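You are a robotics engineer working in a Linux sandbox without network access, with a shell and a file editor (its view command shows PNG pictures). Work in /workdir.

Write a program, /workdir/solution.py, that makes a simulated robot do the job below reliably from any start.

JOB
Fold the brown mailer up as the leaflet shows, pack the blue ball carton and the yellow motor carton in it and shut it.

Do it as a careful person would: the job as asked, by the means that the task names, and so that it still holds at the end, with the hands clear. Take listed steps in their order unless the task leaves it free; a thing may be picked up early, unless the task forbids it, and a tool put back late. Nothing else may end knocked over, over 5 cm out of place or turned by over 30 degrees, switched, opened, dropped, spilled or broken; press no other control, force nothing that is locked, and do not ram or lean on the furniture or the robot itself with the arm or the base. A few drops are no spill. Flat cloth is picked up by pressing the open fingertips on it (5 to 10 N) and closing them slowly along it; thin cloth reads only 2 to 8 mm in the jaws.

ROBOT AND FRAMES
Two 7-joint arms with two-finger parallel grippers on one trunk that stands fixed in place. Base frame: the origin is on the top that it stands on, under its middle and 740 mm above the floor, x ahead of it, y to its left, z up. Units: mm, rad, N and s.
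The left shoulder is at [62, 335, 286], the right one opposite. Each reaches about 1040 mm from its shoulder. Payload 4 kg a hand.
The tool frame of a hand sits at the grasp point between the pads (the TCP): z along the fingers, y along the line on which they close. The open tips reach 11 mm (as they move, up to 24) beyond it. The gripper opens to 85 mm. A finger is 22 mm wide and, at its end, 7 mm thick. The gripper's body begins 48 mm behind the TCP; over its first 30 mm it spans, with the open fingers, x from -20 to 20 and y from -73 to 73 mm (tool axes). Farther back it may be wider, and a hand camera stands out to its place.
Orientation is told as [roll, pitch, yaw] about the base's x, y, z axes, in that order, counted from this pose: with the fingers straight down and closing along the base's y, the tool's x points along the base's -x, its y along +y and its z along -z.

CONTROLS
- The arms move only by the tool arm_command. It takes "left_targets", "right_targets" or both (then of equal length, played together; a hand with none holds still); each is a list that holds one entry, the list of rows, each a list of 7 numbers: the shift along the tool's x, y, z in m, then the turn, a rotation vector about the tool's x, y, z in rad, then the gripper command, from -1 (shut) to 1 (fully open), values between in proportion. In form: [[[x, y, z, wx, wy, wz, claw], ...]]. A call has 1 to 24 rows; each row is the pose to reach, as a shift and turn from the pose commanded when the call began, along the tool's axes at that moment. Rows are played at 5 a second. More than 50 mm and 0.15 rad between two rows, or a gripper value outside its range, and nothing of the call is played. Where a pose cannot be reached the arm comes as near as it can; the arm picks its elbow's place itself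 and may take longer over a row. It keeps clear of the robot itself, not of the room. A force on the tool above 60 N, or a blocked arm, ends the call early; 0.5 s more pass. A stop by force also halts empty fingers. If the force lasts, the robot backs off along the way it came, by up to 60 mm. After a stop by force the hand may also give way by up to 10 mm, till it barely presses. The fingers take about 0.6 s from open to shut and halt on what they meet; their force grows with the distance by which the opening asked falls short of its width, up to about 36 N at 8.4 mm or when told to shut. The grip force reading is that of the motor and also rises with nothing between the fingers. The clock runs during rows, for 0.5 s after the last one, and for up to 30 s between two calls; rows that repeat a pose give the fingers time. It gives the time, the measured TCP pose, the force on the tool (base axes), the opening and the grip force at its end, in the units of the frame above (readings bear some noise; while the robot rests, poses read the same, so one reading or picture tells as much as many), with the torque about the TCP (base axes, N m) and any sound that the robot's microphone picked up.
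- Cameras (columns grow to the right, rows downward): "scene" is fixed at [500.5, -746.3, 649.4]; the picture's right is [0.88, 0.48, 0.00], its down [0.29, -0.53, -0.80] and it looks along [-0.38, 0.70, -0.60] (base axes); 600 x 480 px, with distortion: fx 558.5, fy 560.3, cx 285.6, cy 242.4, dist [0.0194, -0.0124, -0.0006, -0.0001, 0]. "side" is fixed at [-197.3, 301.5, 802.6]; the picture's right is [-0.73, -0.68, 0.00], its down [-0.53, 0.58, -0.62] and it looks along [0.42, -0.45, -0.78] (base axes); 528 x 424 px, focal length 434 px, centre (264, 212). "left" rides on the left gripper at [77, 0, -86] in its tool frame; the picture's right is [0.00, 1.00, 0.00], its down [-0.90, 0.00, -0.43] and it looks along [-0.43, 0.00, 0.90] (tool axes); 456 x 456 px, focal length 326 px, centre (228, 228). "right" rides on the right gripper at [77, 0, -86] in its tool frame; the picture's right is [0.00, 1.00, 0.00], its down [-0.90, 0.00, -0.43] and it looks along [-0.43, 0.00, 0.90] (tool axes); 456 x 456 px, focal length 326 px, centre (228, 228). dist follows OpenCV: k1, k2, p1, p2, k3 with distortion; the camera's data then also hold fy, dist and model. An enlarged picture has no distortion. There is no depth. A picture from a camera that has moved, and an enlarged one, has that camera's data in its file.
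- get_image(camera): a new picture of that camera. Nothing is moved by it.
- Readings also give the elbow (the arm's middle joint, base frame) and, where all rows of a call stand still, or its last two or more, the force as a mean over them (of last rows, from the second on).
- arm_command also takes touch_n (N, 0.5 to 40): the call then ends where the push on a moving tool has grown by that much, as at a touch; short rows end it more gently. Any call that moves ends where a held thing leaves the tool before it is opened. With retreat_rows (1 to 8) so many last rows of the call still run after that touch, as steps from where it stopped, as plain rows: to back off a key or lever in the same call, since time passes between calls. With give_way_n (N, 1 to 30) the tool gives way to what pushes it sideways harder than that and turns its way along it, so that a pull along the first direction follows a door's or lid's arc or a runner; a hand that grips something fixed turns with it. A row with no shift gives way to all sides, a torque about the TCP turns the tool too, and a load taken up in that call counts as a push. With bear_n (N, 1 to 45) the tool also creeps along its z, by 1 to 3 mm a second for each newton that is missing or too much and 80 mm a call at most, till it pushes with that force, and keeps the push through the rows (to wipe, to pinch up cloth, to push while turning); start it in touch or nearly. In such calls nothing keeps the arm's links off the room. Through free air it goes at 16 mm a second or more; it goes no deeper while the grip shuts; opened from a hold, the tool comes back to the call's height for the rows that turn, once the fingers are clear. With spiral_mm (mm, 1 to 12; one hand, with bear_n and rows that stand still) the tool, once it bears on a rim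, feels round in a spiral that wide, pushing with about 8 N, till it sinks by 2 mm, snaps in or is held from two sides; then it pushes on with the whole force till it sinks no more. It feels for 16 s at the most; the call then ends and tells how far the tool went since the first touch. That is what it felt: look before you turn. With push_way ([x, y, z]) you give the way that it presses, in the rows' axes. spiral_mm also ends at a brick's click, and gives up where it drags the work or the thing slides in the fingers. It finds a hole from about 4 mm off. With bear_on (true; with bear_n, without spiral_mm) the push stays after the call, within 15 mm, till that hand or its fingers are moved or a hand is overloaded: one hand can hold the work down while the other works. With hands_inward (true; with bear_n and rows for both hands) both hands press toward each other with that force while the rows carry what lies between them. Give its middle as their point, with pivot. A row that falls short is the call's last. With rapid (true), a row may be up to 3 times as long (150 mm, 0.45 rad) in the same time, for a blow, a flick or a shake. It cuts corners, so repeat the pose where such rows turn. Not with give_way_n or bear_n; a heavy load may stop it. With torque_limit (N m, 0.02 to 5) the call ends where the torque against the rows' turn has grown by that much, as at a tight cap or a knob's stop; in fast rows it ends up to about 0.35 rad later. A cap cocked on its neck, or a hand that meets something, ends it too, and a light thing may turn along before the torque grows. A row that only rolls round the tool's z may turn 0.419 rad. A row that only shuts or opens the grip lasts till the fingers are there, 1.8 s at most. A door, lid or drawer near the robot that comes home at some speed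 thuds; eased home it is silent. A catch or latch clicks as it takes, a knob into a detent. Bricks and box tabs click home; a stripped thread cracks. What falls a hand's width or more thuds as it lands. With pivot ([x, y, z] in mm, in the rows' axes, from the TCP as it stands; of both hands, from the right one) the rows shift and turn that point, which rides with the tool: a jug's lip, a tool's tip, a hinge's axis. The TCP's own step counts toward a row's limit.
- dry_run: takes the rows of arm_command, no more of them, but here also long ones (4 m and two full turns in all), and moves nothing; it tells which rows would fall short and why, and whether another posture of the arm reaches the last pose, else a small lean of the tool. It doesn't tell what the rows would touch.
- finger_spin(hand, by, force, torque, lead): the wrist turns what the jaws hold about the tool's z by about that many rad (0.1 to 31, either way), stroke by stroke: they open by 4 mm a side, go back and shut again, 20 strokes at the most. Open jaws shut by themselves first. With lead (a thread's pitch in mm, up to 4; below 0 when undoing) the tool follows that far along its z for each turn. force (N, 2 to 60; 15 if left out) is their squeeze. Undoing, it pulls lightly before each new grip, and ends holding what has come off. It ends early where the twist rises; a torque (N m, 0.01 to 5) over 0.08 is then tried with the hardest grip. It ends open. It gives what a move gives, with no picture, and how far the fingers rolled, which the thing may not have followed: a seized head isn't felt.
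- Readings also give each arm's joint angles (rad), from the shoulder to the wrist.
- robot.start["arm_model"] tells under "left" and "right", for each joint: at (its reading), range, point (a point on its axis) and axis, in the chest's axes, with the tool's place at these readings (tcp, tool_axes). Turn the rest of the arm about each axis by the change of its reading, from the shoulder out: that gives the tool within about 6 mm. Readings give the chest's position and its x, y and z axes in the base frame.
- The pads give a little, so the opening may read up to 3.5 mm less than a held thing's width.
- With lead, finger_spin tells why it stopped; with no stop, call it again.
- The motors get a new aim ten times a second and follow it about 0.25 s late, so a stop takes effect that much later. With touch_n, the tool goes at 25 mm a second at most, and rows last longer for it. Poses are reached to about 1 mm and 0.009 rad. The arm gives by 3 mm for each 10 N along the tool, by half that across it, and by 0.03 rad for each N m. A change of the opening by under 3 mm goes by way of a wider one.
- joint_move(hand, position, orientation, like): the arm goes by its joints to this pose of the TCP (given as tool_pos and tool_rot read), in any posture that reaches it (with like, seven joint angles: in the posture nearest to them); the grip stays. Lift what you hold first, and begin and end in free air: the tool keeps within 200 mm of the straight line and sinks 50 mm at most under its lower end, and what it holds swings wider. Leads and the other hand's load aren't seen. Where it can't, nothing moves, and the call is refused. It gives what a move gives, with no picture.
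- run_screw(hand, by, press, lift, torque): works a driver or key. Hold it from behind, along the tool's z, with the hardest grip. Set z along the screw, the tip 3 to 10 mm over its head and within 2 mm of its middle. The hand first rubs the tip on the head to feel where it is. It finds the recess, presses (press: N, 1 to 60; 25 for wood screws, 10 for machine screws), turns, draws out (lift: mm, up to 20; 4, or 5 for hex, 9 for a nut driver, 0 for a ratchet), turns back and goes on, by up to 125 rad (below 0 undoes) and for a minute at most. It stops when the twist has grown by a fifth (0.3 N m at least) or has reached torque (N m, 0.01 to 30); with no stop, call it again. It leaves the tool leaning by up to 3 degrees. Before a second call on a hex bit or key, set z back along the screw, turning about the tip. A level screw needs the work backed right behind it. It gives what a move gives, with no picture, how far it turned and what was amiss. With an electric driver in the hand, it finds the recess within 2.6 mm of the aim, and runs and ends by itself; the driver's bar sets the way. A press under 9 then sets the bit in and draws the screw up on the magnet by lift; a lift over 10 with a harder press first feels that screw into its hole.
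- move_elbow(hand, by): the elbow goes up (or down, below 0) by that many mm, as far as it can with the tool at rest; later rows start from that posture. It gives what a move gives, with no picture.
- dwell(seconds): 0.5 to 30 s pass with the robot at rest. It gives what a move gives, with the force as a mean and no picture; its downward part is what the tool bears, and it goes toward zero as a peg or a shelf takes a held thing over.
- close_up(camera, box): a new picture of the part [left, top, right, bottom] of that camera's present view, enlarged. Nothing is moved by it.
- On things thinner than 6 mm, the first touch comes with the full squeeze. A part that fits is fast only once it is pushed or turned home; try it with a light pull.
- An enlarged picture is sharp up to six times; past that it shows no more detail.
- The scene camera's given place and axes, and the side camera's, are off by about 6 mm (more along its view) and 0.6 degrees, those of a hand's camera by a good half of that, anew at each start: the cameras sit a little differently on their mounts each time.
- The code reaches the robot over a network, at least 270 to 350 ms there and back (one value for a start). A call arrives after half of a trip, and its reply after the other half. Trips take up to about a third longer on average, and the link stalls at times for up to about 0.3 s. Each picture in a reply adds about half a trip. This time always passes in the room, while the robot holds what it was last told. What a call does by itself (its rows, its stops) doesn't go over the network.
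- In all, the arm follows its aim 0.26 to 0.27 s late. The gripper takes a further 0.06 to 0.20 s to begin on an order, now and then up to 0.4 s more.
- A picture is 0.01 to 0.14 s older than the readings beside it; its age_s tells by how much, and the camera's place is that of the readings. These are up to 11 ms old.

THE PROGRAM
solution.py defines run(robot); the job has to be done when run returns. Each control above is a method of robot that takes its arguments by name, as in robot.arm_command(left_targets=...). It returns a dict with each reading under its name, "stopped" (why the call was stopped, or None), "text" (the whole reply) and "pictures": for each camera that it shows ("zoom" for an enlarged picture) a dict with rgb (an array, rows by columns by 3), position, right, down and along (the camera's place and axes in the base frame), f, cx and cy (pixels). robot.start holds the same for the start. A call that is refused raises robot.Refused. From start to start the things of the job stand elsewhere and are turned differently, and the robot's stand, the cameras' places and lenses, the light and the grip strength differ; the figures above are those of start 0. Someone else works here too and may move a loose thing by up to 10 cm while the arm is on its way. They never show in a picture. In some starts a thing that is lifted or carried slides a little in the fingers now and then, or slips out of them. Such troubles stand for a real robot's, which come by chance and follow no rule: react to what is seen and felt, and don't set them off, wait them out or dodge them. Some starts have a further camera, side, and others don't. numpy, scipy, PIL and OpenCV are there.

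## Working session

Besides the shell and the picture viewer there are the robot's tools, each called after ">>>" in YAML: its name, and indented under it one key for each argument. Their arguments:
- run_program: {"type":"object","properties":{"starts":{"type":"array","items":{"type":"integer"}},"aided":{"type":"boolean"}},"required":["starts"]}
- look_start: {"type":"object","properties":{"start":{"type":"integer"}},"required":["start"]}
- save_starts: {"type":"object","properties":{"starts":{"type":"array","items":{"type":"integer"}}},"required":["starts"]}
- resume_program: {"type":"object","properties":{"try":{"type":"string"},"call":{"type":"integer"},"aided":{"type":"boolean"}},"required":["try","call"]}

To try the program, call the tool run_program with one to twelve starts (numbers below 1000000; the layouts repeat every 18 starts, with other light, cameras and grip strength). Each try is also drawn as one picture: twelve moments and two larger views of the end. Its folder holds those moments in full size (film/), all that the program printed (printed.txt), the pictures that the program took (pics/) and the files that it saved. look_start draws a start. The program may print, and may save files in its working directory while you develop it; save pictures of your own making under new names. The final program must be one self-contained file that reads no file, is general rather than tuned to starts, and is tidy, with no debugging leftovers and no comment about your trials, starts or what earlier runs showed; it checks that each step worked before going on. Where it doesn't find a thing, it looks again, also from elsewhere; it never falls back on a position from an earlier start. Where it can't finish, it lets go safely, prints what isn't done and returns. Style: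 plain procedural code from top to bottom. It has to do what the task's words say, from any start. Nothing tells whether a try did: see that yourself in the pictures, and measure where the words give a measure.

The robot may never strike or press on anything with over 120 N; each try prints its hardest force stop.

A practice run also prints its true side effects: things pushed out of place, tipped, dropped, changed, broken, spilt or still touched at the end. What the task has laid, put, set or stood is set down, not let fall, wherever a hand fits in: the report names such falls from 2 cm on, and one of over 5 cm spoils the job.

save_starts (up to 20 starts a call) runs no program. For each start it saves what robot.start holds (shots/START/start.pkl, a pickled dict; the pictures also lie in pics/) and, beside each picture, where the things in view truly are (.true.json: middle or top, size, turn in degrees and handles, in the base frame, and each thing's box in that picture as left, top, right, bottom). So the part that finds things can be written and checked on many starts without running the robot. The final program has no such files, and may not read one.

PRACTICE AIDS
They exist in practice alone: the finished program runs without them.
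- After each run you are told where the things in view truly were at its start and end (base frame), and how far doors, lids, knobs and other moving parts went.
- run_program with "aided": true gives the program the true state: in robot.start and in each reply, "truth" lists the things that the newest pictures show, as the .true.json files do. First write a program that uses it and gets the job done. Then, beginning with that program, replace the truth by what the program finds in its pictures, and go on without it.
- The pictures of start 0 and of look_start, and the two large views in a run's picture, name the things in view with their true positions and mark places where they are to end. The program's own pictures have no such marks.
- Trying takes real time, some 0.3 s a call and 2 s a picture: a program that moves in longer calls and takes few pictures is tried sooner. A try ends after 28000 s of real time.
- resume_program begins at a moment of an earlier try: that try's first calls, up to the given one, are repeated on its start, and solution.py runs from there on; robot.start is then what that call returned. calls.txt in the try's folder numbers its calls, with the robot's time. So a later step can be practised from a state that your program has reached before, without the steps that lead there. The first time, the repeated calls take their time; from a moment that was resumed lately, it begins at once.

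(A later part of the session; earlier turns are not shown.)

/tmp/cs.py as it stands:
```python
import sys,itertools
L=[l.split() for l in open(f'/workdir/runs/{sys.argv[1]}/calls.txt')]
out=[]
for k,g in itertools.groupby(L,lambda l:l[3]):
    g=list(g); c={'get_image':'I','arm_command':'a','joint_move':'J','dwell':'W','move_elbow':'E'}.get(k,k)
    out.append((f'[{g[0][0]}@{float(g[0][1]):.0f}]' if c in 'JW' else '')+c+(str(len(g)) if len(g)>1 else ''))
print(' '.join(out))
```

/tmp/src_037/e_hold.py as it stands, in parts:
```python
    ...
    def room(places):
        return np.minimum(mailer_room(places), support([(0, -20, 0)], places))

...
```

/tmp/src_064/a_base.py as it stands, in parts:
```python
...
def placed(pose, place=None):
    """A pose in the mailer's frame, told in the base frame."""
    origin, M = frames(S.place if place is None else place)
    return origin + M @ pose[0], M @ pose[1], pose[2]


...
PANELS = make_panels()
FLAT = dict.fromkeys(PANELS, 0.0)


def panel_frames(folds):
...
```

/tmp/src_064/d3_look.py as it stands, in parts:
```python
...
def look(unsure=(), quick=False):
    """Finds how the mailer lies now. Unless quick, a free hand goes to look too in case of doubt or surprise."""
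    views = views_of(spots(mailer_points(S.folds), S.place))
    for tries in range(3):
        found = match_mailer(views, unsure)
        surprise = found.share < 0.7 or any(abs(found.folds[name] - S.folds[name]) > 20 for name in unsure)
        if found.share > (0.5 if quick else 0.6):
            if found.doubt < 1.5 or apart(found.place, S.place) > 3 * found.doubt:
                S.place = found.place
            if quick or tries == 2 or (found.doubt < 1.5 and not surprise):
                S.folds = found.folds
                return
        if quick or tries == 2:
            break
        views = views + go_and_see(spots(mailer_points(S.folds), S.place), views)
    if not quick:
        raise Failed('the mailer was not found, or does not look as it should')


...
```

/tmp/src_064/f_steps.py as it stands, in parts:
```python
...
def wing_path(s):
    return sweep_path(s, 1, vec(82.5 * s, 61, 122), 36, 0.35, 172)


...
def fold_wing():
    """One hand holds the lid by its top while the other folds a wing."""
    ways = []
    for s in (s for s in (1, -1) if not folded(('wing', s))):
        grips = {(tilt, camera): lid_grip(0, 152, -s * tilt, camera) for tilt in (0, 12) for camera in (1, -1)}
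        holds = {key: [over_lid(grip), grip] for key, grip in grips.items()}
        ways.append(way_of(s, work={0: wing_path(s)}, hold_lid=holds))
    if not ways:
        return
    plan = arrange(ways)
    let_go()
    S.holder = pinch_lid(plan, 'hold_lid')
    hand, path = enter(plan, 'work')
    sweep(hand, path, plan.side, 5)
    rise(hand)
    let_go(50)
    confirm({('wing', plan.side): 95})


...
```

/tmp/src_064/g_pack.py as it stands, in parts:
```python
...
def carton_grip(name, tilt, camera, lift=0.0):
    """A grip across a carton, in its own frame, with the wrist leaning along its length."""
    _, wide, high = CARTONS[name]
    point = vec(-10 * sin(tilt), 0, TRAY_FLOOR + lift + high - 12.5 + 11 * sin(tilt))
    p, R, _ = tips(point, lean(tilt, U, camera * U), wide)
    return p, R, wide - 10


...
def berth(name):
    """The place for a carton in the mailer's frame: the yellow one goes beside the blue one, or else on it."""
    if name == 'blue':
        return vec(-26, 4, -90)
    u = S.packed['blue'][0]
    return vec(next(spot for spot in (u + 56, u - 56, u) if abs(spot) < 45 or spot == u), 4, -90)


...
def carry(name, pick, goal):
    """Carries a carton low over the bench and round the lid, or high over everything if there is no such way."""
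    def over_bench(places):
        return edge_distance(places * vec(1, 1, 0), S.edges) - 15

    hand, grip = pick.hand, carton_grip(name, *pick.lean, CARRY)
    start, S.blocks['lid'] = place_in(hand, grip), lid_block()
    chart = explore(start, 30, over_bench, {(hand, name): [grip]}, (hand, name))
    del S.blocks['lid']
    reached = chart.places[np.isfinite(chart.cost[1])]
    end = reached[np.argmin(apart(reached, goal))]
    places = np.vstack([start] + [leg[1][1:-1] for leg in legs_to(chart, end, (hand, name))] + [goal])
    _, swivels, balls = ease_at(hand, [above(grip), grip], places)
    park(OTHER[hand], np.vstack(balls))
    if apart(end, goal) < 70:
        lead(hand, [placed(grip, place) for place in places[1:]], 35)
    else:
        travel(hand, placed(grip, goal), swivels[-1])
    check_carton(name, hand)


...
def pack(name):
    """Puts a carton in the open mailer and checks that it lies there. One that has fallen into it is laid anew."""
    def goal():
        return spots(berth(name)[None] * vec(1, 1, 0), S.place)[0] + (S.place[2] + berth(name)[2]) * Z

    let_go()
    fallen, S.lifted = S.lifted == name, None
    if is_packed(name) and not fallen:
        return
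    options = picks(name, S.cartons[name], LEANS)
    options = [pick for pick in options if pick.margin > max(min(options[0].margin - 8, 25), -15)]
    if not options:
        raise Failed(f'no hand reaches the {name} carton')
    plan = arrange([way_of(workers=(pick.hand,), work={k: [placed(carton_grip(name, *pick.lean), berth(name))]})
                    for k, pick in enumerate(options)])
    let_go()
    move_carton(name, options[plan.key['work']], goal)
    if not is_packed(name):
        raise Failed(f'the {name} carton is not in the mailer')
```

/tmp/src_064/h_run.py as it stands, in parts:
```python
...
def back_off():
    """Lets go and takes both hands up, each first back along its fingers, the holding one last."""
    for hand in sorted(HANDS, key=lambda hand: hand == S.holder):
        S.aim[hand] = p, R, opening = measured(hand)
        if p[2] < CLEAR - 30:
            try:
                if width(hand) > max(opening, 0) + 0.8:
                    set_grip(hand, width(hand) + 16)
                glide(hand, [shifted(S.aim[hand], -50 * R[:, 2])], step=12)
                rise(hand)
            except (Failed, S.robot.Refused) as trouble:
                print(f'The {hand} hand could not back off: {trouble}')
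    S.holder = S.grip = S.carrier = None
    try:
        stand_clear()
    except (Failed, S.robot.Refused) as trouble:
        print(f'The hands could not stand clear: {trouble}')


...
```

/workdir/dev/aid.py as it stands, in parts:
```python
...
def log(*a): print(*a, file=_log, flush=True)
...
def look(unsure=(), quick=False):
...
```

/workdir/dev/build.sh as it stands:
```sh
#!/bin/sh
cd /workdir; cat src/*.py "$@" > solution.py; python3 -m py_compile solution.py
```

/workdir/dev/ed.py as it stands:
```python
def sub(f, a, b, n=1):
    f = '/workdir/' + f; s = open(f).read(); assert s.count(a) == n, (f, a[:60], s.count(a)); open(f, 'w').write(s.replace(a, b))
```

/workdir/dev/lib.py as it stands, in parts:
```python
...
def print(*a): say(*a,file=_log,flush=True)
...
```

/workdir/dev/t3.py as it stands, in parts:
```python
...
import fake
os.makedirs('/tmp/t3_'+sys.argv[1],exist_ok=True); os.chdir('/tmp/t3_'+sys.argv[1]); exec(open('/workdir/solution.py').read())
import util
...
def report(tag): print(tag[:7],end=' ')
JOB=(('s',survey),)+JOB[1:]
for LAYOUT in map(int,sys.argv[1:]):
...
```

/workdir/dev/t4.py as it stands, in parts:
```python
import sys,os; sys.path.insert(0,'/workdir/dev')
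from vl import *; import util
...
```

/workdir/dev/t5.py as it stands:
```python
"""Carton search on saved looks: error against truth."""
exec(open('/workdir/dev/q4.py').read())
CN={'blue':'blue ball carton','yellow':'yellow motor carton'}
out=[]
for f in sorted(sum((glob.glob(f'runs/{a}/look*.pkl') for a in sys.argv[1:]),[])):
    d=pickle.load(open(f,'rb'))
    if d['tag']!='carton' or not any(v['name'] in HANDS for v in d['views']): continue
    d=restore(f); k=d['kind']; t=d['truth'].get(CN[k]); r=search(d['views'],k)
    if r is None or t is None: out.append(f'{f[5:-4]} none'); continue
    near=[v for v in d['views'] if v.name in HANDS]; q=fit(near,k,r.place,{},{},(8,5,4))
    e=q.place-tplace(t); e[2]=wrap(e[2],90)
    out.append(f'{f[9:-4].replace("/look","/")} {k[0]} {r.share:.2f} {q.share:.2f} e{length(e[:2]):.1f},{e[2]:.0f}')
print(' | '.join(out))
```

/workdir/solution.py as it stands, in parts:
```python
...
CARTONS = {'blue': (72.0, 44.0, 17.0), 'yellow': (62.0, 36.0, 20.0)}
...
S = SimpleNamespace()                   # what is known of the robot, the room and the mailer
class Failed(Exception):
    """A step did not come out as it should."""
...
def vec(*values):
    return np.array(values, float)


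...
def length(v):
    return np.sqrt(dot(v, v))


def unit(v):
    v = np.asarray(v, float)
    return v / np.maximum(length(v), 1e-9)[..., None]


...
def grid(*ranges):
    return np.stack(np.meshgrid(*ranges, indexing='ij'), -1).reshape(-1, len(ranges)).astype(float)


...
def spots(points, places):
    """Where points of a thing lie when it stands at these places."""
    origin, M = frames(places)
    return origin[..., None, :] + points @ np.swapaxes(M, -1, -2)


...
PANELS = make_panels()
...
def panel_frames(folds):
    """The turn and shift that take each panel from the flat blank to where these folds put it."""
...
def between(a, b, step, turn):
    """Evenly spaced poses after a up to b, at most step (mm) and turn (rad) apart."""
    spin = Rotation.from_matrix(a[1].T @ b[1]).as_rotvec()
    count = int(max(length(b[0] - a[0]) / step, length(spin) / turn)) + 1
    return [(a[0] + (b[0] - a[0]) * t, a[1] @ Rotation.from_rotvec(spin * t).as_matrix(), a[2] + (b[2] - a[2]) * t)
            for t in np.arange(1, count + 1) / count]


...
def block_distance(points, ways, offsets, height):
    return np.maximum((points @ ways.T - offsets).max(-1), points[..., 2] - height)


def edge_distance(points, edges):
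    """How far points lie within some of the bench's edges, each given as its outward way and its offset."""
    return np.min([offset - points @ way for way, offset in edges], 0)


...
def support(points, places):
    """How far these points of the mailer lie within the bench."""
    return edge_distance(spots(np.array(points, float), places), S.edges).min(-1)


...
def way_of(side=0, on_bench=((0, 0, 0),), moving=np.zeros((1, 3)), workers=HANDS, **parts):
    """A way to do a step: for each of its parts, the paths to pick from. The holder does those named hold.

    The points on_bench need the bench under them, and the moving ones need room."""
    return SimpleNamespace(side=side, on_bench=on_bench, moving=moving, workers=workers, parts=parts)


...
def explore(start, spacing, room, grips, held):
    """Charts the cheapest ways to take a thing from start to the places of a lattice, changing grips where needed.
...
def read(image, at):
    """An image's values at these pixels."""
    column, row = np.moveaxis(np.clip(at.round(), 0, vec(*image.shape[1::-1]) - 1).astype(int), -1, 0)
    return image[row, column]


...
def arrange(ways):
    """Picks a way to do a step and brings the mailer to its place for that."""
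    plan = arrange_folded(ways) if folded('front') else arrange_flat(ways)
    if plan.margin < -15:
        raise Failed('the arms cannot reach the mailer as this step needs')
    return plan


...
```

View /tmp/sheetA.png

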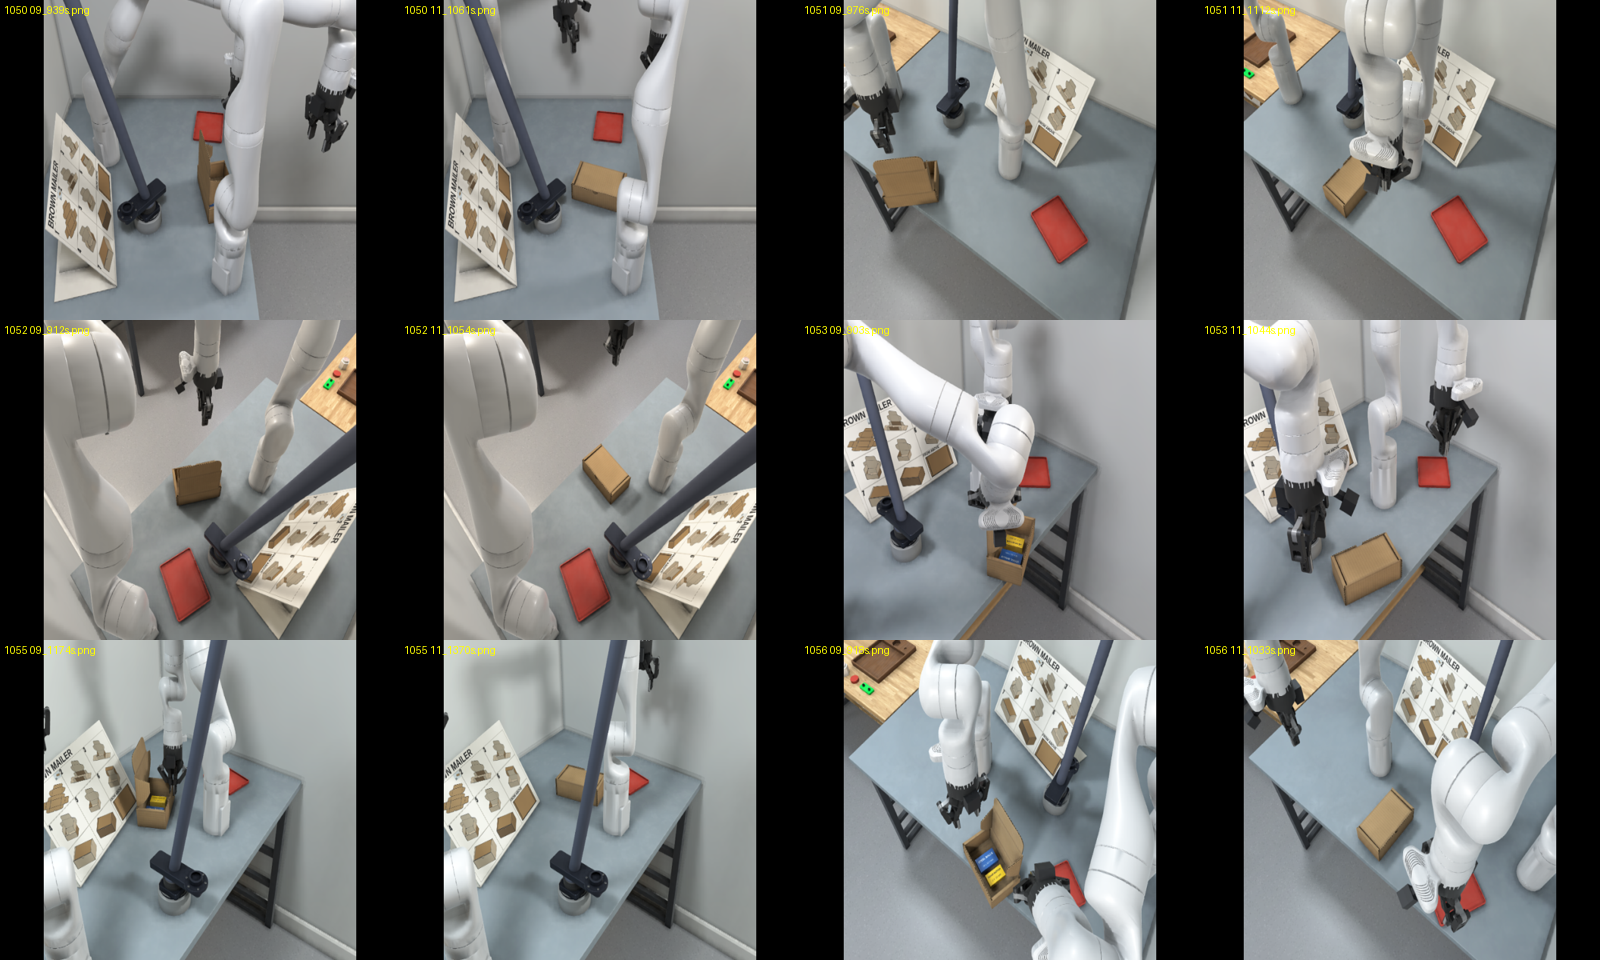

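View /tmp/sheetB.png

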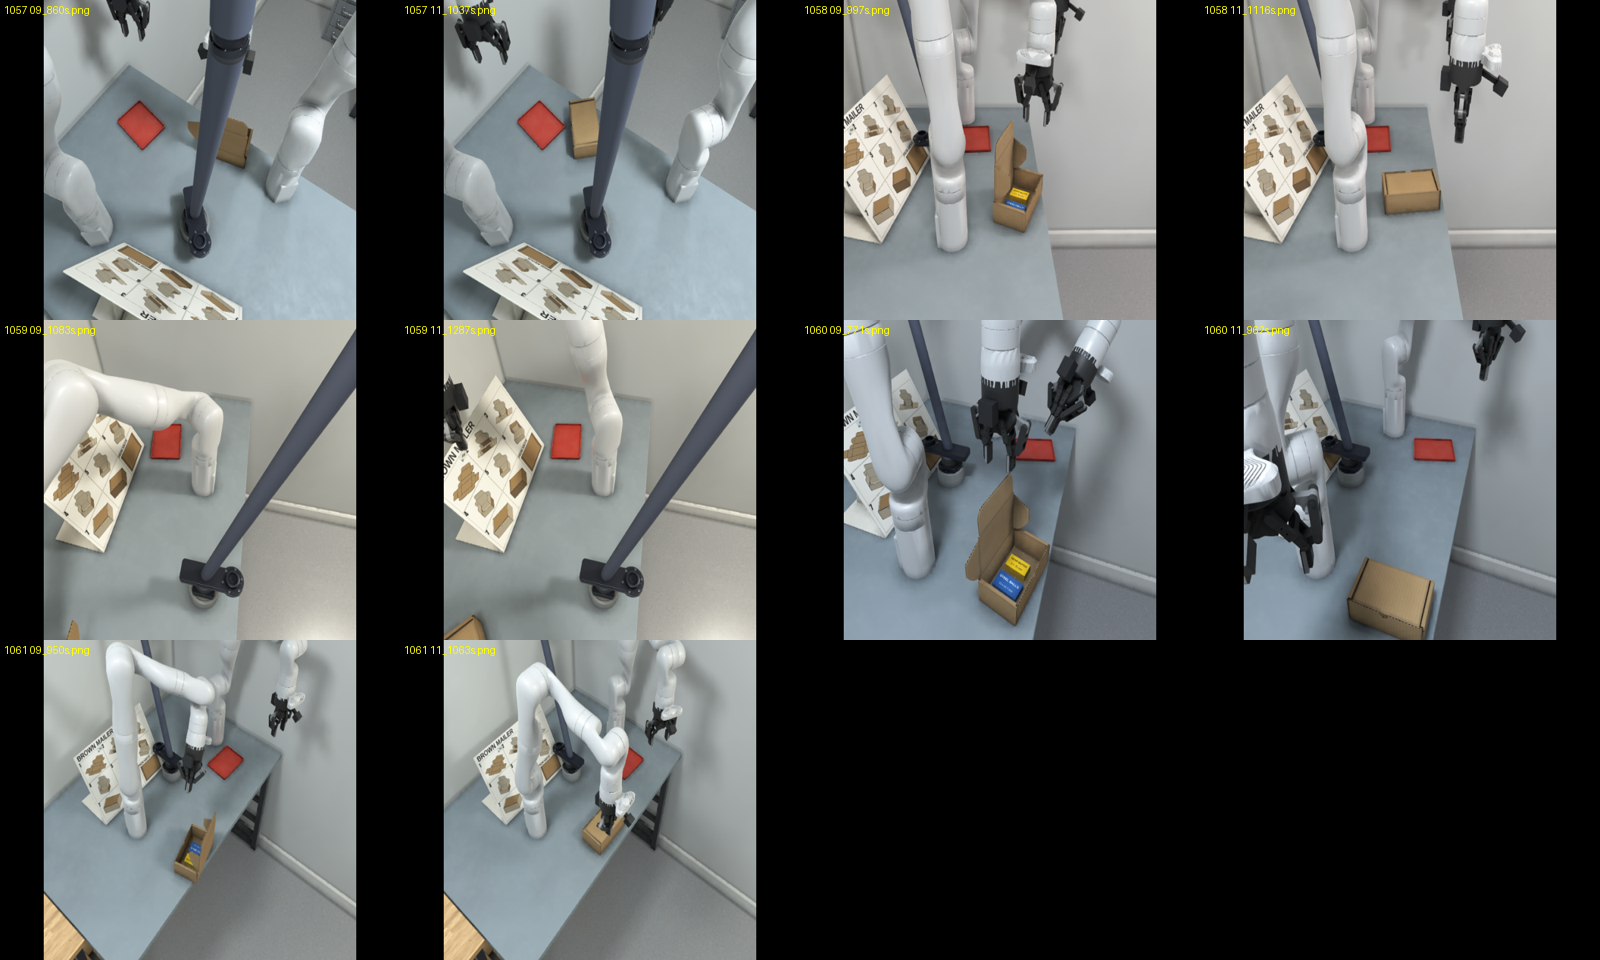

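```bash
cd /workdir; cp -r src /tmp/src_070; cat dev/fake.py | head -80; python3 - <<'E'
s=open('dev/t3.py').read()
extra='''
_lead=lead
def lead(hand,poses,step):
    if S.carrier:
        rows=[]
        for pose in poses: rows+=between(rows[-1] if rows else S.aim[hand],pose,5,0.05)
        L,W,_=CARTONS[S.lifted]; pts=[]
        for name,(R,t) in panel_frames(S.folds).items():
            c=np.array([(u,v,1.5) for u,v in PANELS[name][3]])@R.T+t
            for a,b in zip(c,np.roll(c,1,0)): pts.extend(np.linspace(a,b,30))
        pts=spots(np.array(pts),S.place); pts=pts[(pts[:,2]>88)&(pts[:,2]<120)]
        pts=np.vstack([pts,spots(grid(range(-105,106,5),[57],[100]),S.place)])
        best=1e9
        for r in rows:
            a=unit(np.cross(r[1][:,1],Z)); b=np.cross(Z,a); c=r[0]+r[1][:,2]*20
            d=np.abs((pts-c)@np.column_stack([a,b]))-vec(L/2,W/2+8)
            best=min(best,(length(np.maximum(d,0))+np.minimum(d.max(1),0)).min())
        print(f'<gap {best:.0f}>',end='')
    _lead(hand,poses,step)
_travel=travel
def travel(hand,*a):
    if S.carrier==hand: print('<HIGH>',end='')
    _travel(hand,*a)
def report(tag): print(tag[:7]+f'(e{support([np.zeros(3)],S.place):.0f})',end=' ')
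'''
s=s.replace("JOB=(('s',survey),)",extra+"JOB=(('s',survey),)")
open('dev/t4.py','w').write(s)
E
sh dev/build.sh dev/aid.py; cp solution.py /tmp/sol_old_aid.py; sh dev/build.sh; sed -i "s#exec(open('/workdir/solution.py').read())#exec(open(os.environ['SOL']).read())#" dev/t4.py; md5sum solution.py
(SOL=/tmp/sol_old_aid.py timeout 500 python3 dev/t4.py 10 0 1 2 > /tmp/o_a.txt 2>&1 &  SOL=/tmp/sol_old_aid.py timeout 500 python3 dev/t4.py 3 4 5 6 > /tmp/o_b.txt 2>&1; wait); cat /tmp/o_a.txt /tmp/o_b.txt
```

```text
"""A kinematic stand-in for the robot, to catch coding errors offline."""
import pickle, numpy as np
from scipy.spatial.transform import Rotation
class Fake:
    class Refused(Exception): pass
    def __init__(s, n, G):
        s.start = pickle.load(open(f'/workdir/shots/{n}/start.pkl', 'rb')); s.G = G; s.r = dict(s.start); s.t = 0
        import util; s.start['truth'] = list(util.truth(n).values()); s.cmd = {}
    def pose(s, h): return np.array(s.r[h + '_tool_pos'], float), Rotation.from_euler('xyz', s.r[h + '_tool_rot']).as_matrix() @ s.G['DOWN']
    def put(s, h, p, R):
        s.r[h + '_tool_pos'] = list(p); s.r[h + '_tool_rot'] = list(Rotation.from_matrix(R @ s.G['DOWN']).as_euler('xyz'))
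        q, e, _ = s.G['posture'](h, np.array(p), R, 0.0); s.r[h + '_elbow'] = list(e); s.r[h + '_joint angles'] = list(q)
    def out(s, dt, stopped=None):
        s.t += dt; s.r.update(time_s=s.t, text='', stopped=stopped); s.r.pop('truth', None); return dict(s.r)
    def joint_move(s, hand, position, orientation, like):
        s.put(hand, position, Rotation.from_euler('xyz', orientation).as_matrix() @ s.G['DOWN']); s.r[hand + '_joint angles'] = like; return s.out(3)
    def arm_command(s, **kw):
        for h in ('left', 'right'):
            if h + '_targets' in kw:
                rows = kw[h + '_targets'][0]; r = np.array(rows[-1]); p, R = s.pose(h)
                s.put(h, p + R @ r[:3] * 1000, R @ Rotation.from_rotvec(r[3:6]).as_matrix()); s.r[h + '_grip_width'] = max(2.8, (r[6] + 1) * 42.5)
                s.r[h + '_contact_force'] = [0, 0, kw.get('bear_n', 0)]
        return s.out(len(rows) / 5 + 1.2, 'touch' if kw.get('touch_n') == 2 else None)
    def dwell(s, seconds): return s.out(seconds)
    def move_elbow(s, **kw): return s.out(2)
    def get_image(s, camera):
        p = dict(s.start['pictures'][camera])
        if camera in ('left', 'right'):
            q, R = s.pose(camera); C = R @ s.G['EYE_AXES']; p.update(position=q + R @ s.G['EYE'], right=C[:, 0], down=C[:, 1], along=C[:, 2])
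        return {**s.out(.5), 'pictures': {camera: p}}
d2f181f16a5c7f8ef9c6f0dddf949a4b  solution.py
10 survey(e130) [45]raise_f(e134) [45 @271,104,-47]raise_b(e134) [45 @301,14,-47]fold_ea(e104) [35 @301,14,-122]fold_ea(e104) [39 @301,104,-107]roll_si(e104) [36 @301,-16,-32]roll_si(e104) [45]<gap -6>pack(e104) [45]<gap 7>pack(e104) [45 @301,-16,-47]fold_wi(e104) [41 @301,-16,-137]fold_wi(e104) [45 @271,-136,178]shut_li(e134) The mailer is folded, packed and shut.
    829 44
0 survey(e138) [45]raise_f(e141) [35 @315,-401,138]raise_b(e53) [41 @315,-401,93]fold_ea(e53) [45 @315,-341,63]fold_ea(e52) [42 @315,-341,108]roll_si(e52) [43 @315,-371,93]roll_si(e53) [45]<gap 13>pack(e53) [45]<gap 12>pack(e53) [36 @285,-341,78]fold_wi(e82) [35 @315,-311,63]fold_wi(e52) [41 @225,-491,3]shut_li(e143) The mailer is folded, packed and shut.
    796 46
1 survey(e120) [45]raise_f(e124) [36 @302,-73,-159]raise_b(e64) [36 @302,-73,156]fold_ea(e64) [45 @302,-73,-54]fold_ea(e64) [41 @302,-103,-69]roll_si(e64) [37 @272,77,-129]roll_si(e95) [45]<gap 13>pack(e95) [45]<gap 19>pack(e95) [41 @302,77,-129]fold_wi(e65) [41 @272,47,-39]fold_wi(e95) [33 @242,-73,-69]shut_li(e124) The mailer is folded, packed and shut.
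    808 41
2 survey(e124) [45]raise_f(e128) [40 @335,141,-5]raise_b(e38) [42 @335,141,40]fold_ea(e38) [38 @275,111,-140]fold_ea(e98) [41 @305,111,-110]roll_si(e68) [36 @275,111,25]roll_si(e98) [45]<gap -5>pack(e98) [45]<gap 2>pack(e98) [41]fold_wi(e98) [37 @305,111,115]fold_wi(e68) [37 @245,171,10]shut_li(e128) The mailer is folded, packed and shut.
    809 35
3 survey(e129) [45]raise_f(e133) [35 @322,-177,-179]raise_b(e43) [45 @322,-177,136]fold_ea(e43) [41 @202,-147,-29]fold_ea(e163) [34 @262,-87,-59]roll_si(e103) [41 @232,-177,166]roll_si(e133) [45]<gap 13>pack(e133) [45]<gap 19>pack(e133) [35 @232,-117,166]fold_wi(e133) [36 @262,-117,61]fold_wi(e103) [45 @232,-177,-179]shut_li(e133) The mailer is folded, packed and shut.
    820 38
4 survey(e167) [45]raise_f(e171) [45 @249,-61,-153]raise_b(e149) [41 @249,-61,162]fold_ea(e149) [38 @249,-61,-33]fold_ea(e149) [41 @279,-91,-63]roll_si(e107) [36 @249,-91,162]roll_si(e128) [45]<gap 13>pack(e128) [41]<gap 19>pack(e128) [41]fold_wi(e128) [43 @249,-91,57]fold_wi(e128) [35 @339,-1,162]shut_li(e128) The mailer is folded, packed and shut.
    772 38
5 survey(e135) [45]raise_f(e139) [39 @316,150,-6]raise_b(e50) [44 @316,150,39]fold_ea(e50) [41 @196,150,-156]fold_ea(e170) [45 @256,150,24]roll_si(e110) [37 @316,180,99]roll_si(e49) [45]<gap 2>pack(e49) [45]<gap 9>pack(e49) [41 @316,180,114]fold_wi(e49) [44 @316,210,84]fold_wi(e49) [36 @226,180,-6]shut_li(e139) The mailer is folded, packed and shut.
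    828 39
6 survey(e103) [36 @237,-169,37]raise_f(e89) [34 @265,-106,-158]raise_b(e110) [41 @265,-106,157]fold_ea(e110) [40 @265,-106,-38]fold_ea(e110) [34 @265,-106,-53]roll_si(e110) [38 @205,-166,-173]roll_si(e111) [45]<gap 13>pack(e111) [45]<gap 19>pack(e111) [41 @205,-166,-143]fold_wi(e111) [36 @205,-166,-23]fold_wi(e111) [35 @235,-76,-68]shut_li(e152) The mailer is folded, packed and shut.
    810 46
```

```bash
cd /workdir; python3 - <<'E'
import glob,re
rows=[]
for f in sorted(glob.glob('runs/*/log.txt')):
    for l in open(f):
        m=re.match(r"\s+look(\d+) (\[.*?\]) (\d+)/(\d+) doubt",l)
        if m: rows.append((int(m[3])/(int(m[4])+5),int(m[3]),int(m[4]),f.split('/')[1],m[1],m[2]))
print(len(rows))
for r in sorted(rows)[:30]: print(round(r[0],2),*r[1:])
E
python3 - <<'E'
import sys; sys.path.insert(0,'/workdir/dev')
from ed import sub
sub('src/g_pack.py','''    def over_bench(places):
        return edge_distance(places * vec(1, 1, 0), S.edges) - 15
''','''    def room(places):
        middles, radius = places * vec(1, 1, 0), np.hypot(*CARTONS[name][:2]) / 2
        return np.minimum(edge_distance(middles, S.edges) - 15, block_distance(middles, *S.blocks['lid']) - radius - 5)
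''')
sub('src/g_pack.py','explore(start, 30, over_bench,','explore(start, 30, room,')
sub('src/g_pack.py','''    plan = arrange([way_of(workers=(pick.hand,), work={k: [placed(carton_grip(name, *pick.lean), berth(name))]})
                    for k, pick in enumerate(options)])
''','''    plan = arrange([way_of(on_bench=STANCE, workers=(pick.hand,),
                           work={k: [placed(carton_grip(name, *pick.lean), berth(name))]})
                    for k, pick in enumerate(options)])
''')
sub('src/f_steps.py',"ways.append(way_of(s, work={0: wing_path(s)}, hold_lid=holds))","ways.append(way_of(s, STANCE, work={0: wing_path(s)}, hold_lid=holds))")
sub('src/a_base.py',"FLAT = dict.fromkeys(PANELS, 0.0)\n","FLAT = dict.fromkeys(PANELS, 0.0)\nSTANCE = grid((-54, 54), (-54, 54), [0])    # with these points on the bench, a nudge does not tip the mailer off it\n")
E
sh dev/build.sh dev/aid.py; cp solution.py /tmp/sol_new_aid.py; cp /tmp/solution_070.py solution.py
(SOL=/tmp/sol_new_aid.py timeout 560 python3 dev/t4.py 10 0 1 2 7 8 9 11 12 > /tmp/n_a.txt 2>&1 &  SOL=/tmp/sol_new_aid.py timeout 560 python3 dev/t4.py 3 4 5 6 13 14 15 16 17 > /tmp/n_b.txt 2>&1; wait); cat /tmp/n_a.txt /tmp/n_b.txt | grep -v '^  ' | sed -E 's/ survey.*roll_si/ roll_si/'
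```

```text
2893
0.0 0 190 052_start1023 001 ['sc', 'si', 'le']
0.0 0 224 042_start60 015 ['sc', 'si', 'ri']
0.0 0 263 052_start1023 002 ['sc', 'si', 'le', 'le']
0.0 0 272 042_start67 015 ['sc', 'si', 'ri']
0.0 0 291 046_start1015 006 ['sc', 'si', 'le']
0.0 0 316 052_start1023 009 ['sc', 'si', 'le', 'le', 'le']
0.0 0 331 052_start1023 006 ['sc', 'si', 'le', 'le', 'le']
0.0 0 333 042_start60 021 ['sc', 'si', 'le', 'ri']
0.0 0 336 042_start60 016 ['sc', 'si', 'ri', 'le']
0.0 0 339 046_start1015 013 ['sc', 'si', 'le', 'ri', 'le']
0.0 0 390 042_start67 018 ['sc', 'si', 'le', 'ri']
0.0 0 411 042_start60 019 ['sc', 'si', 'le', 'ri', 'ri']
0.0 0 417 042_start67 016 ['sc', 'si', 'ri', 'le']
0.0 0 449 042_start60 022 ['sc', 'si', 'le', 'ri', 'ri']
0.0 0 485 042_start67 022 ['sc', 'si', 'le', 'ri', 'ri']
0.0 0 487 042_start67 019 ['sc', 'si', 'le', 'ri', 'ri']
0.0 0 496 042_start67 017 ['sc', 'si', 'ri', 'le', 'ri']
0.0 0 582 042_start67 023 ['sc', 'si', 'le', 'ri', 'ri', 'ri']
0.0 0 597 042_start67 020 ['sc', 'si', 'le', 'ri', 'ri', 'ri']
0.0 1 514 042_start60 020 ['sc', 'si', 'le', 'ri', 'ri', 'ri']
0.0 1 311 042_start60 018 ['sc', 'si', 'le', 'ri']
0.0 2 540 046_start1015 017 ['sc', 'si', 'le', 'ri', 'le', 'le']
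0.0 1 251 052_start1023 011 ['sc', 'si', 'le', 'le']
0.0 1 250 052_start1023 008 ['sc', 'si', 'le', 'le']
0.0 1 247 052_start1023 005 ['sc', 'si', 'le', 'le']
0.0 2 437 046_start1015 014 ['sc', 'si', 'le', 'ri', 'le', 'le']
0.01 3 525 042_start60 023 ['sc', 'si', 'le', 'ri', 'ri', 'ri']
0.01 3 520 046_start1015 011 ['sc', 'si', 'le', 'ri', 'le', 'le']
0.01 2 334 052_start1023 003 ['sc', 'si', 'le', 'le', 'le']
0.01 1 148 052_start1023 004 ['sc', 'si', 'le']
10 roll_si(e104) [44]<gap 13>pack(e104) [44]<gap 19>pack(e104) [43 @301,-16,-47]fold_wi(e104) [41 @301,-16,-137]fold_wi(e104) [45 @271,-136,178]shut_li(e134) The mailer is folded, packed and shut.
0 roll_si(e53) [41 @285,-371,93]<gap 13>pack(e83) [41]<gap 19>pack(e83) [41 @285,-311,93]fold_wi(e82) [39 @255,-221,48]fold_wi(e112) [40 @225,-191,-177]shut_li(e141) The mailer is folded, packed and shut.
1 roll_si(e95) [34]<gap 13>pack(e95) [34]<gap 19>pack(e95) [39 @242,77,-144]fold_wi(e125) [45 @242,77,-39]fold_wi(e125) [33 @242,-73,-69]shut_li(e124) The mailer is folded, packed and shut.
2 roll_si(e98) [41]<gap 13>pack(e98) [41]<gap 19>pack(e98) [41]fold_wi(e98) [37 @275,111,130]fold_wi(e98) [37 @245,171,10]shut_li(e128) The mailer is folded, packed and shut.
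7 roll_si(e124) [45]<gap 13>pack(e124) [45 @231,-159,156]<gap 19>pack(e124) [38 @201,-159,141]fold_wi(e154) [45 @201,-159,51]fold_wi(e154) [37 @231,-189,171]shut_li(e124) The mailer is folded, packed and shut.
8 roll_si(e177) [27]<gap 15>pack(e177) [41 @196,-167,175]<gap 21>pack(e177) [44 @196,-137,145]fold_wi(e177) [37 @256,-107,55]fold_wi(e117) [37 @226,-167,175]shut_li(e147) The mailer is folded, packed and shut.
9 roll_si(e83) [37]<gap 13>pack(e83) [37]<gap 19>pack(e83) [45 @206,161,51]fold_wi(e112) [45 @206,161,126]fold_wi(e112) [28 @206,71,-114]shut_li(e111) The mailer is folded, packed and shut.
11 roll_si(e401) [30]<gap 15>pack(e401) [38 @303,-365,117]<gap 21>pack(e382) [42 @273,-335,72]fold_wi(e401) [31 @63,-185,27]fold_wi(e190) [40 @213,-185,177]shut_li(e340) The mailer is folded, packed and shut.
12 roll_si(e111) [45]<gap 13>pack(e111) [24]<gap 19>pack(e111) [37 @279,-323,84]fold_wi(e81) [37 @249,-233,39]fold_wi(e111) [37 @219,-473,-6]shut_li(e141) The mailer is folded, packed and shut.
3 roll_si(e133) [45]<gap 13>pack(e133) [45]<gap 19>pack(e133) [35 @232,-117,166]fold_wi(e133) [36 @262,-117,61]fold_wi(e103) [45 @232,-177,-179]shut_li(e133) The mailer is folded, packed and shut.
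4 roll_si(e128) [45]<gap 13>pack(e128) [41]<gap 19>pack(e128) [41]fold_wi(e128) [43 @249,-91,57]fold_wi(e128) [35 @339,-1,162]shut_li(e128) The mailer is folded, packed and shut.
5 roll_si(e49) [35 @286,180,84]<gap 13>pack(e79) [35]<gap 19>pack(e79) [45 @256,180,69]fold_wi(e109) [41 @256,210,129]fold_wi(e109) [36 @226,180,-6]shut_li(e139) The mailer is folded, packed and shut.
6 roll_si(e111) [45]<gap 13>pack(e111) [45]<gap 19>pack(e111) [41 @205,-166,-143]fold_wi(e111) [36 @205,-166,-23]fold_wi(e111) [35 @235,-76,-68]shut_li(e152) The mailer is folded, packed and shut.
13 roll_si(e95) [35]<gap 13>pack(e95) [35]<gap 19>pack(e95) [41 @164,-106,-153]fold_wi(e159) [35 @284,-76,-48]fold_wi(e95) [29 @194,-76,-63]shut_li(e159) The mailer is folded, packed and shut.
14 roll_si(e151) [45]<gap 13>pack(e151) [45]<gap 19>pack(e151) [41 @214,-143,-144]fold_wi(e151) [36 @244,-203,-39]fold_wi(e121) [35 @244,-173,-174]shut_li(e121) The mailer is folded, packed and shut.
15 roll_si(e142) [38 @343,332,-56]<gap 13>pack(e142) [45]<gap 19>pack(e142) [41 @253,302,-56]fold_wi(e172) [33 @283,302,-116]fold_wi(e172) [35 @313,332,169]shut_li(e142) The mailer is folded, packed and shut.
16 roll_si(e55) [44 @329,-182,92]<gap 13>pack(e85) [36]<gap 19>pack(e85) [45 @299,-182,107]fold_wi(e115) [39 @299,-182,62]fold_wi(e115) [40 @269,-182,167]shut_li(e145) The mailer is folded, packed and shut.
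17 roll_si(e57) [37 @323,-261,-92]<gap 13>pack(e87) [37 @323,-201,-92]<gap 19>pack(e87) [41 @293,-201,-122]fold_wi(e117) [36 @293,-171,-47]fold_wi(e117) [35 @323,-141,-92]shut_li(e87) The mailer is folded, packed and shut.
```

```bash
cd /workdir; python3 - <<'E'
import glob,re,collections
rows=[]
for f in sorted(glob.glob('runs/*/log.txt')):
    for l in open(f):
        m=re.match(r"\s+look(\d+) (\[.*?\]) (\d+)/(\d+) doubt",l)
        if m: rows.append((int(m[3])/(int(m[4])+5),int(m[3]),int(m[4]),f.split('/')[1],m[1],m[2]))
by=collections.defaultdict(list)
for r in rows:
    if r[0]<0.5: by[r[3]].append(f'{r[1]}/{r[2]}')
for k,v in by.items(): print(k,len(v),v[:6])
E
grep -h "^== roll_side" runs/05*/log.txt runs/06*/log.txt | grep -o "back=[-0-9]* \(lid=[-0-9]*\)\?" | sort | uniq -c | sort -rn | head -20
```

```text
035_start0 10 ['92/255', '120/341', '178/471', '28/271', '23/370', '20/450']
035_start6 3 ['71/280', '89/425', '152/568']
041_start47 11 ['106/219', '147/312', '164/351', '165/383', '234/503', '327/654']
042_start55 3 ['56/348', '87/479', '99/564']
042_start60 10 ['177/410', '0/224', '0/336', '4/395', '1/311', '0/411']
042_start61 1 ['116/358']
042_start63 1 ['106/417']
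042_start65 12 ['134/270', '106/328', '36/369', '198/595', '30/147', '29/252']
042_start66 2 ['74/392', '124/500']
042_start67 9 ['0/272', '0/417', '0/496', '0/390', '0/487', '0/597']
042_start69 1 ['110/335']
042_start71 1 ['146/405']
046_start1015 12 ['0/291', '9/402', '9/511', '10/360', '10/450', '3/520']
052_start1023 12 ['0/190', '0/263', '2/334', '1/148', '1/247', '0/331']
      3 back=86 
      2 back=90 lid=2
      2 back=90 
      2 back=87 
      1 back=84 
```

```bash
cd /workdir; sed "s/^def report(tag): print(tag\[:7\]+f/_pack=pack\ndef pack(n):\n    S.folds.update(lid=float(os.environ['LID']),back=92.0); _pack(n)\nJOB=tuple((e[0],pack,e[2]) if len(e)>2 else e for e in JOB)\ndef report(tag): print(tag[:7]+f/" dev/t4.py > dev/t5.py; (NJ=9 LID=8 SOL=/tmp/sol_new_aid.py timeout 200 python3 dev/t5.py 10 2 5 > /tmp/n_a.txt 2>&1 &  NJ=9 LID=8 SOL=/tmp/sol_old_aid.py timeout 200 python3 dev/t5.py 2 10 5 > /tmp/n_b.txt 2>&1; wait); cat /tmp/n_a.txt /tmp/n_b.txt | grep -v '^  ' | sed -E 's/ survey.*roll_si/ roll_si/'
```

```text
10 roll_si(e104) [44]<gap 13>pack(e104) [44]<gap 19>pack(e104) The mailer is folded, packed and shut.
2 roll_si(e98) [41]<gap 13>pack(e98) [41]<gap 11>pack(e98) The mailer is folded, packed and shut.
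5 roll_si(e49) [35 @286,180,84]<gap 13>pack(e79) [35]<gap 19>pack(e79) The mailer is folded, packed and shut.
2 roll_si(e98) [45]<gap -5>pack(e98) [45]<gap 11>pack(e98) The mailer is folded, packed and shut.
10 roll_si(e104) [45]<gap -2>pack(e104) [45]<gap 12>pack(e104) The mailer is folded, packed and shut.
5 roll_si(e49) [45]<gap 5>pack(e49) [45]<gap 5>pack(e49) The mailer is folded, packed and shut.
```

```bash
cd /workdir; cat runs/070_start1050/printed.txt; python3 /tmp/cs.py 070_start1050 | tail -c 900; echo; cat runs/070_start1055/printed.txt; python3 /tmp/cs.py 070_start1055; grep -l "slipped" runs/*/log.txt; grep -h -B3 -A8 "left the tool" runs/06*/log.txt runs/05*/log.txt | grep -i "carry\|pick_up\|back_off\|set_down" | cut -c1-330 | head -30
```

```text
The left hand could not back off: the carton has slipped out of the fingers
Trying again, since the blue carton is not in the fingers.
The mailer is folded, packed and shut.
I4 a [6@8]J a I a I a I a I a I a I3 [21@44]J2 a I a I a I a I a I a I3 [37@89]J2 I4 a5 I4 [52@124]J I4 a5 [62@140]J a6 [69@167]W a5 I4 [79@191]J2 I4 a6 E a I3 a [97@224]J a8 [106@250]W a4 I4 [115@268]J a10 [126@298]W a4 I4 [135@322]J I4 a5 I3 [148@339]J a3 [152@351]W a3 [156@363]W a2 I3 [162@376]J a3 I2 [168@390]J I a3 [173@406]J I4 a5 E I3 [187@434]J a3 [191@447]W a3 [195@458]W a2 I3 a I3 [205@476]J a6 [212@493]J a5 I3 a13 I3 [237@557]J a E a E a2 I3 a3 [250@585]J I4 a3 [258@599]J a5 I4 a13 I4 a3 I3 [291@656]J2 a I a6 [301@681]J2 I7 [310@697]J a I a7 I4 a4 I6 a [335@736]J2 I [338@743]J a I a8 I4 a4 I4 [361@780]J a [363@795]J I3 a3 [370@809]J a4 [375@826]W a5 I4 [385@848]J2 I4 a6 I3 a3 [403@881]J I4 a3 [411@898]J a4 [416@914]W a5 I4 [426@934]J2 I4 a5 E a E I3 a3 [446@969]J2 I4 a3 [455@984]J a4 [460@1002]W a3 [464@1011]J a15 [480@1041]W a5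 I4 [490@1055]J3

Trying again, since the right hand did not get through.
The mailer is folded, packed and shut.
I4 a [6@7]J a I a I a I a I a I a I3 [21@41]J2 a I a I a I a I a I a I3 [37@92]J2 I4 a5 I4 [52@117]J I4 a5 I3 [65@135]J2 I3 a5 [75@160]J2 a6 [83@192]W a5 I4 [93@240]J2 I3 a6 I3 a3 [110@268]J3 I3 a7 I2 [125@305]J2 I a3 [131@321]J3 I4 a8 I3 a3 [152@359]J2 I3 a6 I3 [166@387]J I a [169@394]J a7 [177@419]W a4 I4 [186@433]J a3 [190@442]J2 I3 [195@483]J I3 a4 I2 [205@502]J I [207@509]J I a3 [212@522]J I4 a3 [220@540]J a8 [229@568]W a4 I4 [238@590]J3 I3 a6 I2 [252@620]J I a3 [257@629]J2 I4 a3 [266@650]J a3 [270@663]W a3 [274@674]W a2 I3 a2 E a2 E I3 a3 [292@704]J3 I4 a6 I3 [308@730]J a3 [312@743]W a3 [316@755]W a2 I3 a I3 [326@773]J a6 [333@791]J a5 I3 a13 I3 [358@847]J a I3 a3 [366@857]J2 I3 a3 [374@876]J a5 I4 a13 I4 a3 I3 [407@934]J I [409@944]J2 I3 a4 I3 a3 [424@969]J a I a8 I3 a4 I6 a [449@1009]J a I a8 I3 a4 I3 a [471@1054]J I3 a4 I2 [481@1071]J I a3 [486@1083]J2 I3 a3 [494@1113]J a4 [499@1129]W a5 I4 [509@1152]J2 I3 a7 I3 a3 [527@1184]J2 I4 a3 [536@1206]J a4 [541@1223]W a5 I4 [551@1240]J2 I3 a6 I3 [565@1265]J I a3 [570@1282]J I4 a3 [578@1291]J a4 [583@1310]W a3 [587@1318]J a15 [603@1349]W a5 I4 [613@1367]J2
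runs/053_start1015/log.txt
!! back_off Failed('a fold has sprung back')
!! back_off Failed('a fold has sprung back')
!! back_off None
!! back_off None
!! back_off None
!! back_off None
!! back_off None
!! back_off None
#405 1008/866 arm_c carry>lead>lead l tip[-397  189  106] F[ 0.4 -0.1 -0.1] w36.0 q[-1.1  0.3 -0.4  2.4 -0.1  0.8 -0.4] front=90 back=90 +fe=90 +be=89 +o=90 +t=88 +i=92 -fe=90 -be=90 -o=90 -t=91 -i=88 @282,-63,-52  
#406 1009/868 arm_c carry>lead>lead l tip[-334  125  106] F[ 0.4  0.2 -0.5] w26.3 q[-0.5  0.4 -0.7  2.4  0.   0.9 -0.5] front=90 back=90 +fe=90 +be=89 +o=90 +t=88 +i=92 -fe=90 -be=90 -o=90 -t=91 -i=88 @282,-63,-52  ['heard: thud']
#407 1010/870 move_ carry>lead>lead l tip[-334  126  106] F[ 0.9 -0.7  0.4] w26.3 q[-0.4  0.3 -0.5  2.4 -0.   0.9 -0.4] front=90 back=90 +fe=90 +be=89 +o=90 +t=88 +i=92 -fe=90 -be=90 -o=90 -t=91 -i=88 @282,-63,-52  ['left hand out of reach, approached as far as the arm can: row 1']
#408 1011/871 arm_c carry>lead>lead l tip[-334  126  106] F[-0.8 -0.   0.1] w26.3 q[-0.4  0.3 -0.5  2.4 -0.   0.9 -0.4] front=90 back=90 +fe=90 +be=89 +o=90 +t=88 +i=92 -fe=90 -be=90 -o=90 -t=91 -i=88 @282,-63,-52 stopped in row 1 (left hand): the held thing left the tool; the commanded pose is now the  
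!! back_off Failed('the carton has slipped out of the fingers')
#409 1012/873 arm_c back_off>back_off l tip[-328  147  151] F[ 0.6 -0.2  0.2] w26.3 q[-0.5  0.2 -0.5  2.3 -0.1  1.1 -0.4] front=90 back=90 +fe=90 +be=89 +o=90 +t=88 +i=92 -fe=90 -be=90 -o=90 -t=91 -i=88 @282,-63,-52  
#410 1013/874 arm_c back_off>back_off>rise l tip[-328  148  279] F[-0.4  0.2  0. ] w26.3 q[-0.5 -0.  -0.5  2.  -0.1  1.6 -0.3] front=90 back=90 +fe=90 +be=89 +o=90 +t=88 +i=92 -fe=90 -be=90 -o=90 -t=91 -i=88 @282,-63,-52  
!! back_off None
!! back_off None
!! back_off None
!! back_off Blocked('the left hand did not get through')
#304 70/645 arm_c back_off>back_off>set_grip l tip[142  -4  20] F[-38.2  -2.3  -0.8] w51.6 q[ 1.1  0.6  0.4  2.1 -0.5  0.5 -0.5] front=89 back=86 +fe=90 +be=89 +o=90 +t=73 +i=107 -fe=89 -be=89 -o=89 -t=88 -i=91 @320,-27,79 tilt1  
#305 73/647 arm_c back_off>back_off l tip[144  -1  64] F[-41.   -4.9 -14.7] w52.7 q[ 1.1  0.5  0.5  2.1 -0.4  0.6 -0.6] front=89 back=86 +fe=90 +be=89 +o=90 +t=73 +i=107 -fe=89 -be=89 -o=90 -t=88 -i=92 @322,-14,79 tilt12  
#306 74/648 arm_c back_off>back_off>rise l tip[139  -3 104] F[-3.  -2.1  1.7] w45.2 q[ 1.2  0.5  0.6  2.  -0.3  0.8 -0.7] front=86 back=86 +fe=90 +be=89 +o=90 +t=78 +i=101 -fe=89 -be=89 -o=90 -t=88 -i=92 @323,-5,81 tilt20 stopped in row 3 (right hand): the force on the tool passed its limit at 73 N (the reading 
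#307 76/649 arm_c back_off>back_off>set_grip r tip[-19 -56  49] F[ 1.6 -0.5  1.1] w19.8 q[ 0.3  0.5 -0.2  2.2 -0.4  0.3  1.3] front=86 back=86 +fe=90 +be=89 +o=90 +t=78 +i=101 -fe=89 -be=89 -o=90 -t=88 -i=92 @319,-2,78 tilt20  
#308 77/651 arm_c back_off>back_off r tip[-33 -56  98] F[ 0.1 -0.3 -1.4] w19.8 q[ 0.3  0.4 -0.2  2.2 -0.3  0.4  1.2] front=86 back=86 +fe=90 +be=89 +o=90 +t=78 +i=101 -fe=89 -be=89 -o=90 -t=87 -i=92 @320,-22,73  
#309 78/653 arm_c back_off>back_off>rise r tip[-32 -60 278] F[0.2 0.2 0.1] w19.8 q[ 0.3  0.1 -0.1  1.9 -0.2  1.1  1.1] front=86 back=86 +fe=90 +be=89 +o=90 +t=78 +i=101 -fe=89 -be=89 -o=90 -t=87 -i=92 @320,-22,73  
```

```bash
cd /workdir; python3 - <<'E'
import sys; sys.path.insert(0,'/workdir/dev')
from ed import sub
sub('src/h_run.py','''the holding one last."""
    for hand in''','''the holding one last."""
    S.carrier = None
    for hand in''')
sub('src/h_run.py',"    S.holder = S.grip = S.carrier = None\n    try:","    S.holder = S.grip = None\n    try:")
sub('src/d3_look.py','''    """Finds how the mailer lies now. Unless quick, a free hand goes to look too in case of doubt or surprise."""''','''    """Finds how the mailer lies now. Unless quick, a free hand goes to look too in case of doubt or surprise.

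    A quick look puts up with a poor view, but not with one that shows the mailer to be missing."""''')
sub('src/d3_look.py',"    if not quick:\n        raise Failed('the mailer was not found","    if not quick or found.good < found.count / 4 - 10:\n        raise Failed('the mailer was not found")
E
sh dev/build.sh dev/aid.py; cp solution.py /tmp/sol_new_aid.py; sh dev/build.sh; diff /tmp/solution_070.py solution.py; awk 'length>120' solution.py | wc -l; python3 -m pyflakes solution.py 2>&1 | head; SOL=/tmp/sol_new_aid.py timeout 200 python3 dev/t4.py 10 | tail -2; cp solution.py /tmp/solution_071.py; md5sum solution.py
```

```text
184a185
> STANCE = grid((-54, 54), (-54, 54), [0])    # with these points on the bench, a nudge does not tip the mailer off it
1251c1252,1254
<     """Finds how the mailer lies now. Unless quick, a free hand goes to look too in case of doubt or surprise."""
---
>     """Finds how the mailer lies now. Unless quick, a free hand goes to look too in case of doubt or surprise.
> 
>     A quick look puts up with a poor view, but not with one that shows the mailer to be missing."""
1265c1268
<     if not quick:
---
>     if not quick or found.good < found.count / 4 - 10:
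1810c1813
<         ways.append(way_of(s, work={0: wing_path(s)}, hold_lid=holds))
---
>         ways.append(way_of(s, STANCE, work={0: wing_path(s)}, hold_lid=holds))
1974,1975c1977,1979
<     def over_bench(places):
<         return edge_distance(places * vec(1, 1, 0), S.edges) - 15
---
>     def room(places):
>         middles, radius = places * vec(1, 1, 0), np.hypot(*CARTONS[name][:2]) / 2
>         return np.minimum(edge_distance(middles, S.edges) - 15, block_distance(middles, *S.blocks['lid']) - radius - 5)
1979c1983
<     chart = explore(start, 30, over_bench, {(hand, name): [grip]}, (hand, name))
---
>     chart = explore(start, 30, room, {(hand, name): [grip]}, (hand, name))
2033c2037,2038
<     plan = arrange([way_of(workers=(pick.hand,), work={k: [placed(carton_grip(name, *pick.lean), berth(name))]})
---
>     plan = arrange([way_of(on_bench=STANCE, workers=(pick.hand,),
>                            work={k: [placed(carton_grip(name, *pick.lean), berth(name))]})
2044a2050
>     S.carrier = None
2055c2061
<     S.holder = S.grip = S.carrier = None
---
>     S.holder = S.grip = None
0
python3.13: No module named pyflakes
10 survey(e130) [45]raise_f(e134) [45 @271,104,-47]raise_b(e134) [45 @301,14,-47]fold_ea(e104) [35 @301,14,-122]fold_ea(e104) [39 @301,104,-107]roll_si(e104) [36 @301,-16,-32]roll_si(e104) [44]<gap 13>pack(e104) [44]<gap 19>pack(e104) [43 @301,-16,-47]fold_wi(e104) [41 @301,-16,-137]fold_wi(e104) [45 @271,-136,178]shut_li(e134) The mailer is folded, packed and shut.
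    830 35
4fe012fa780c1a7c3fede0f166f8fa7e  solution.py
```

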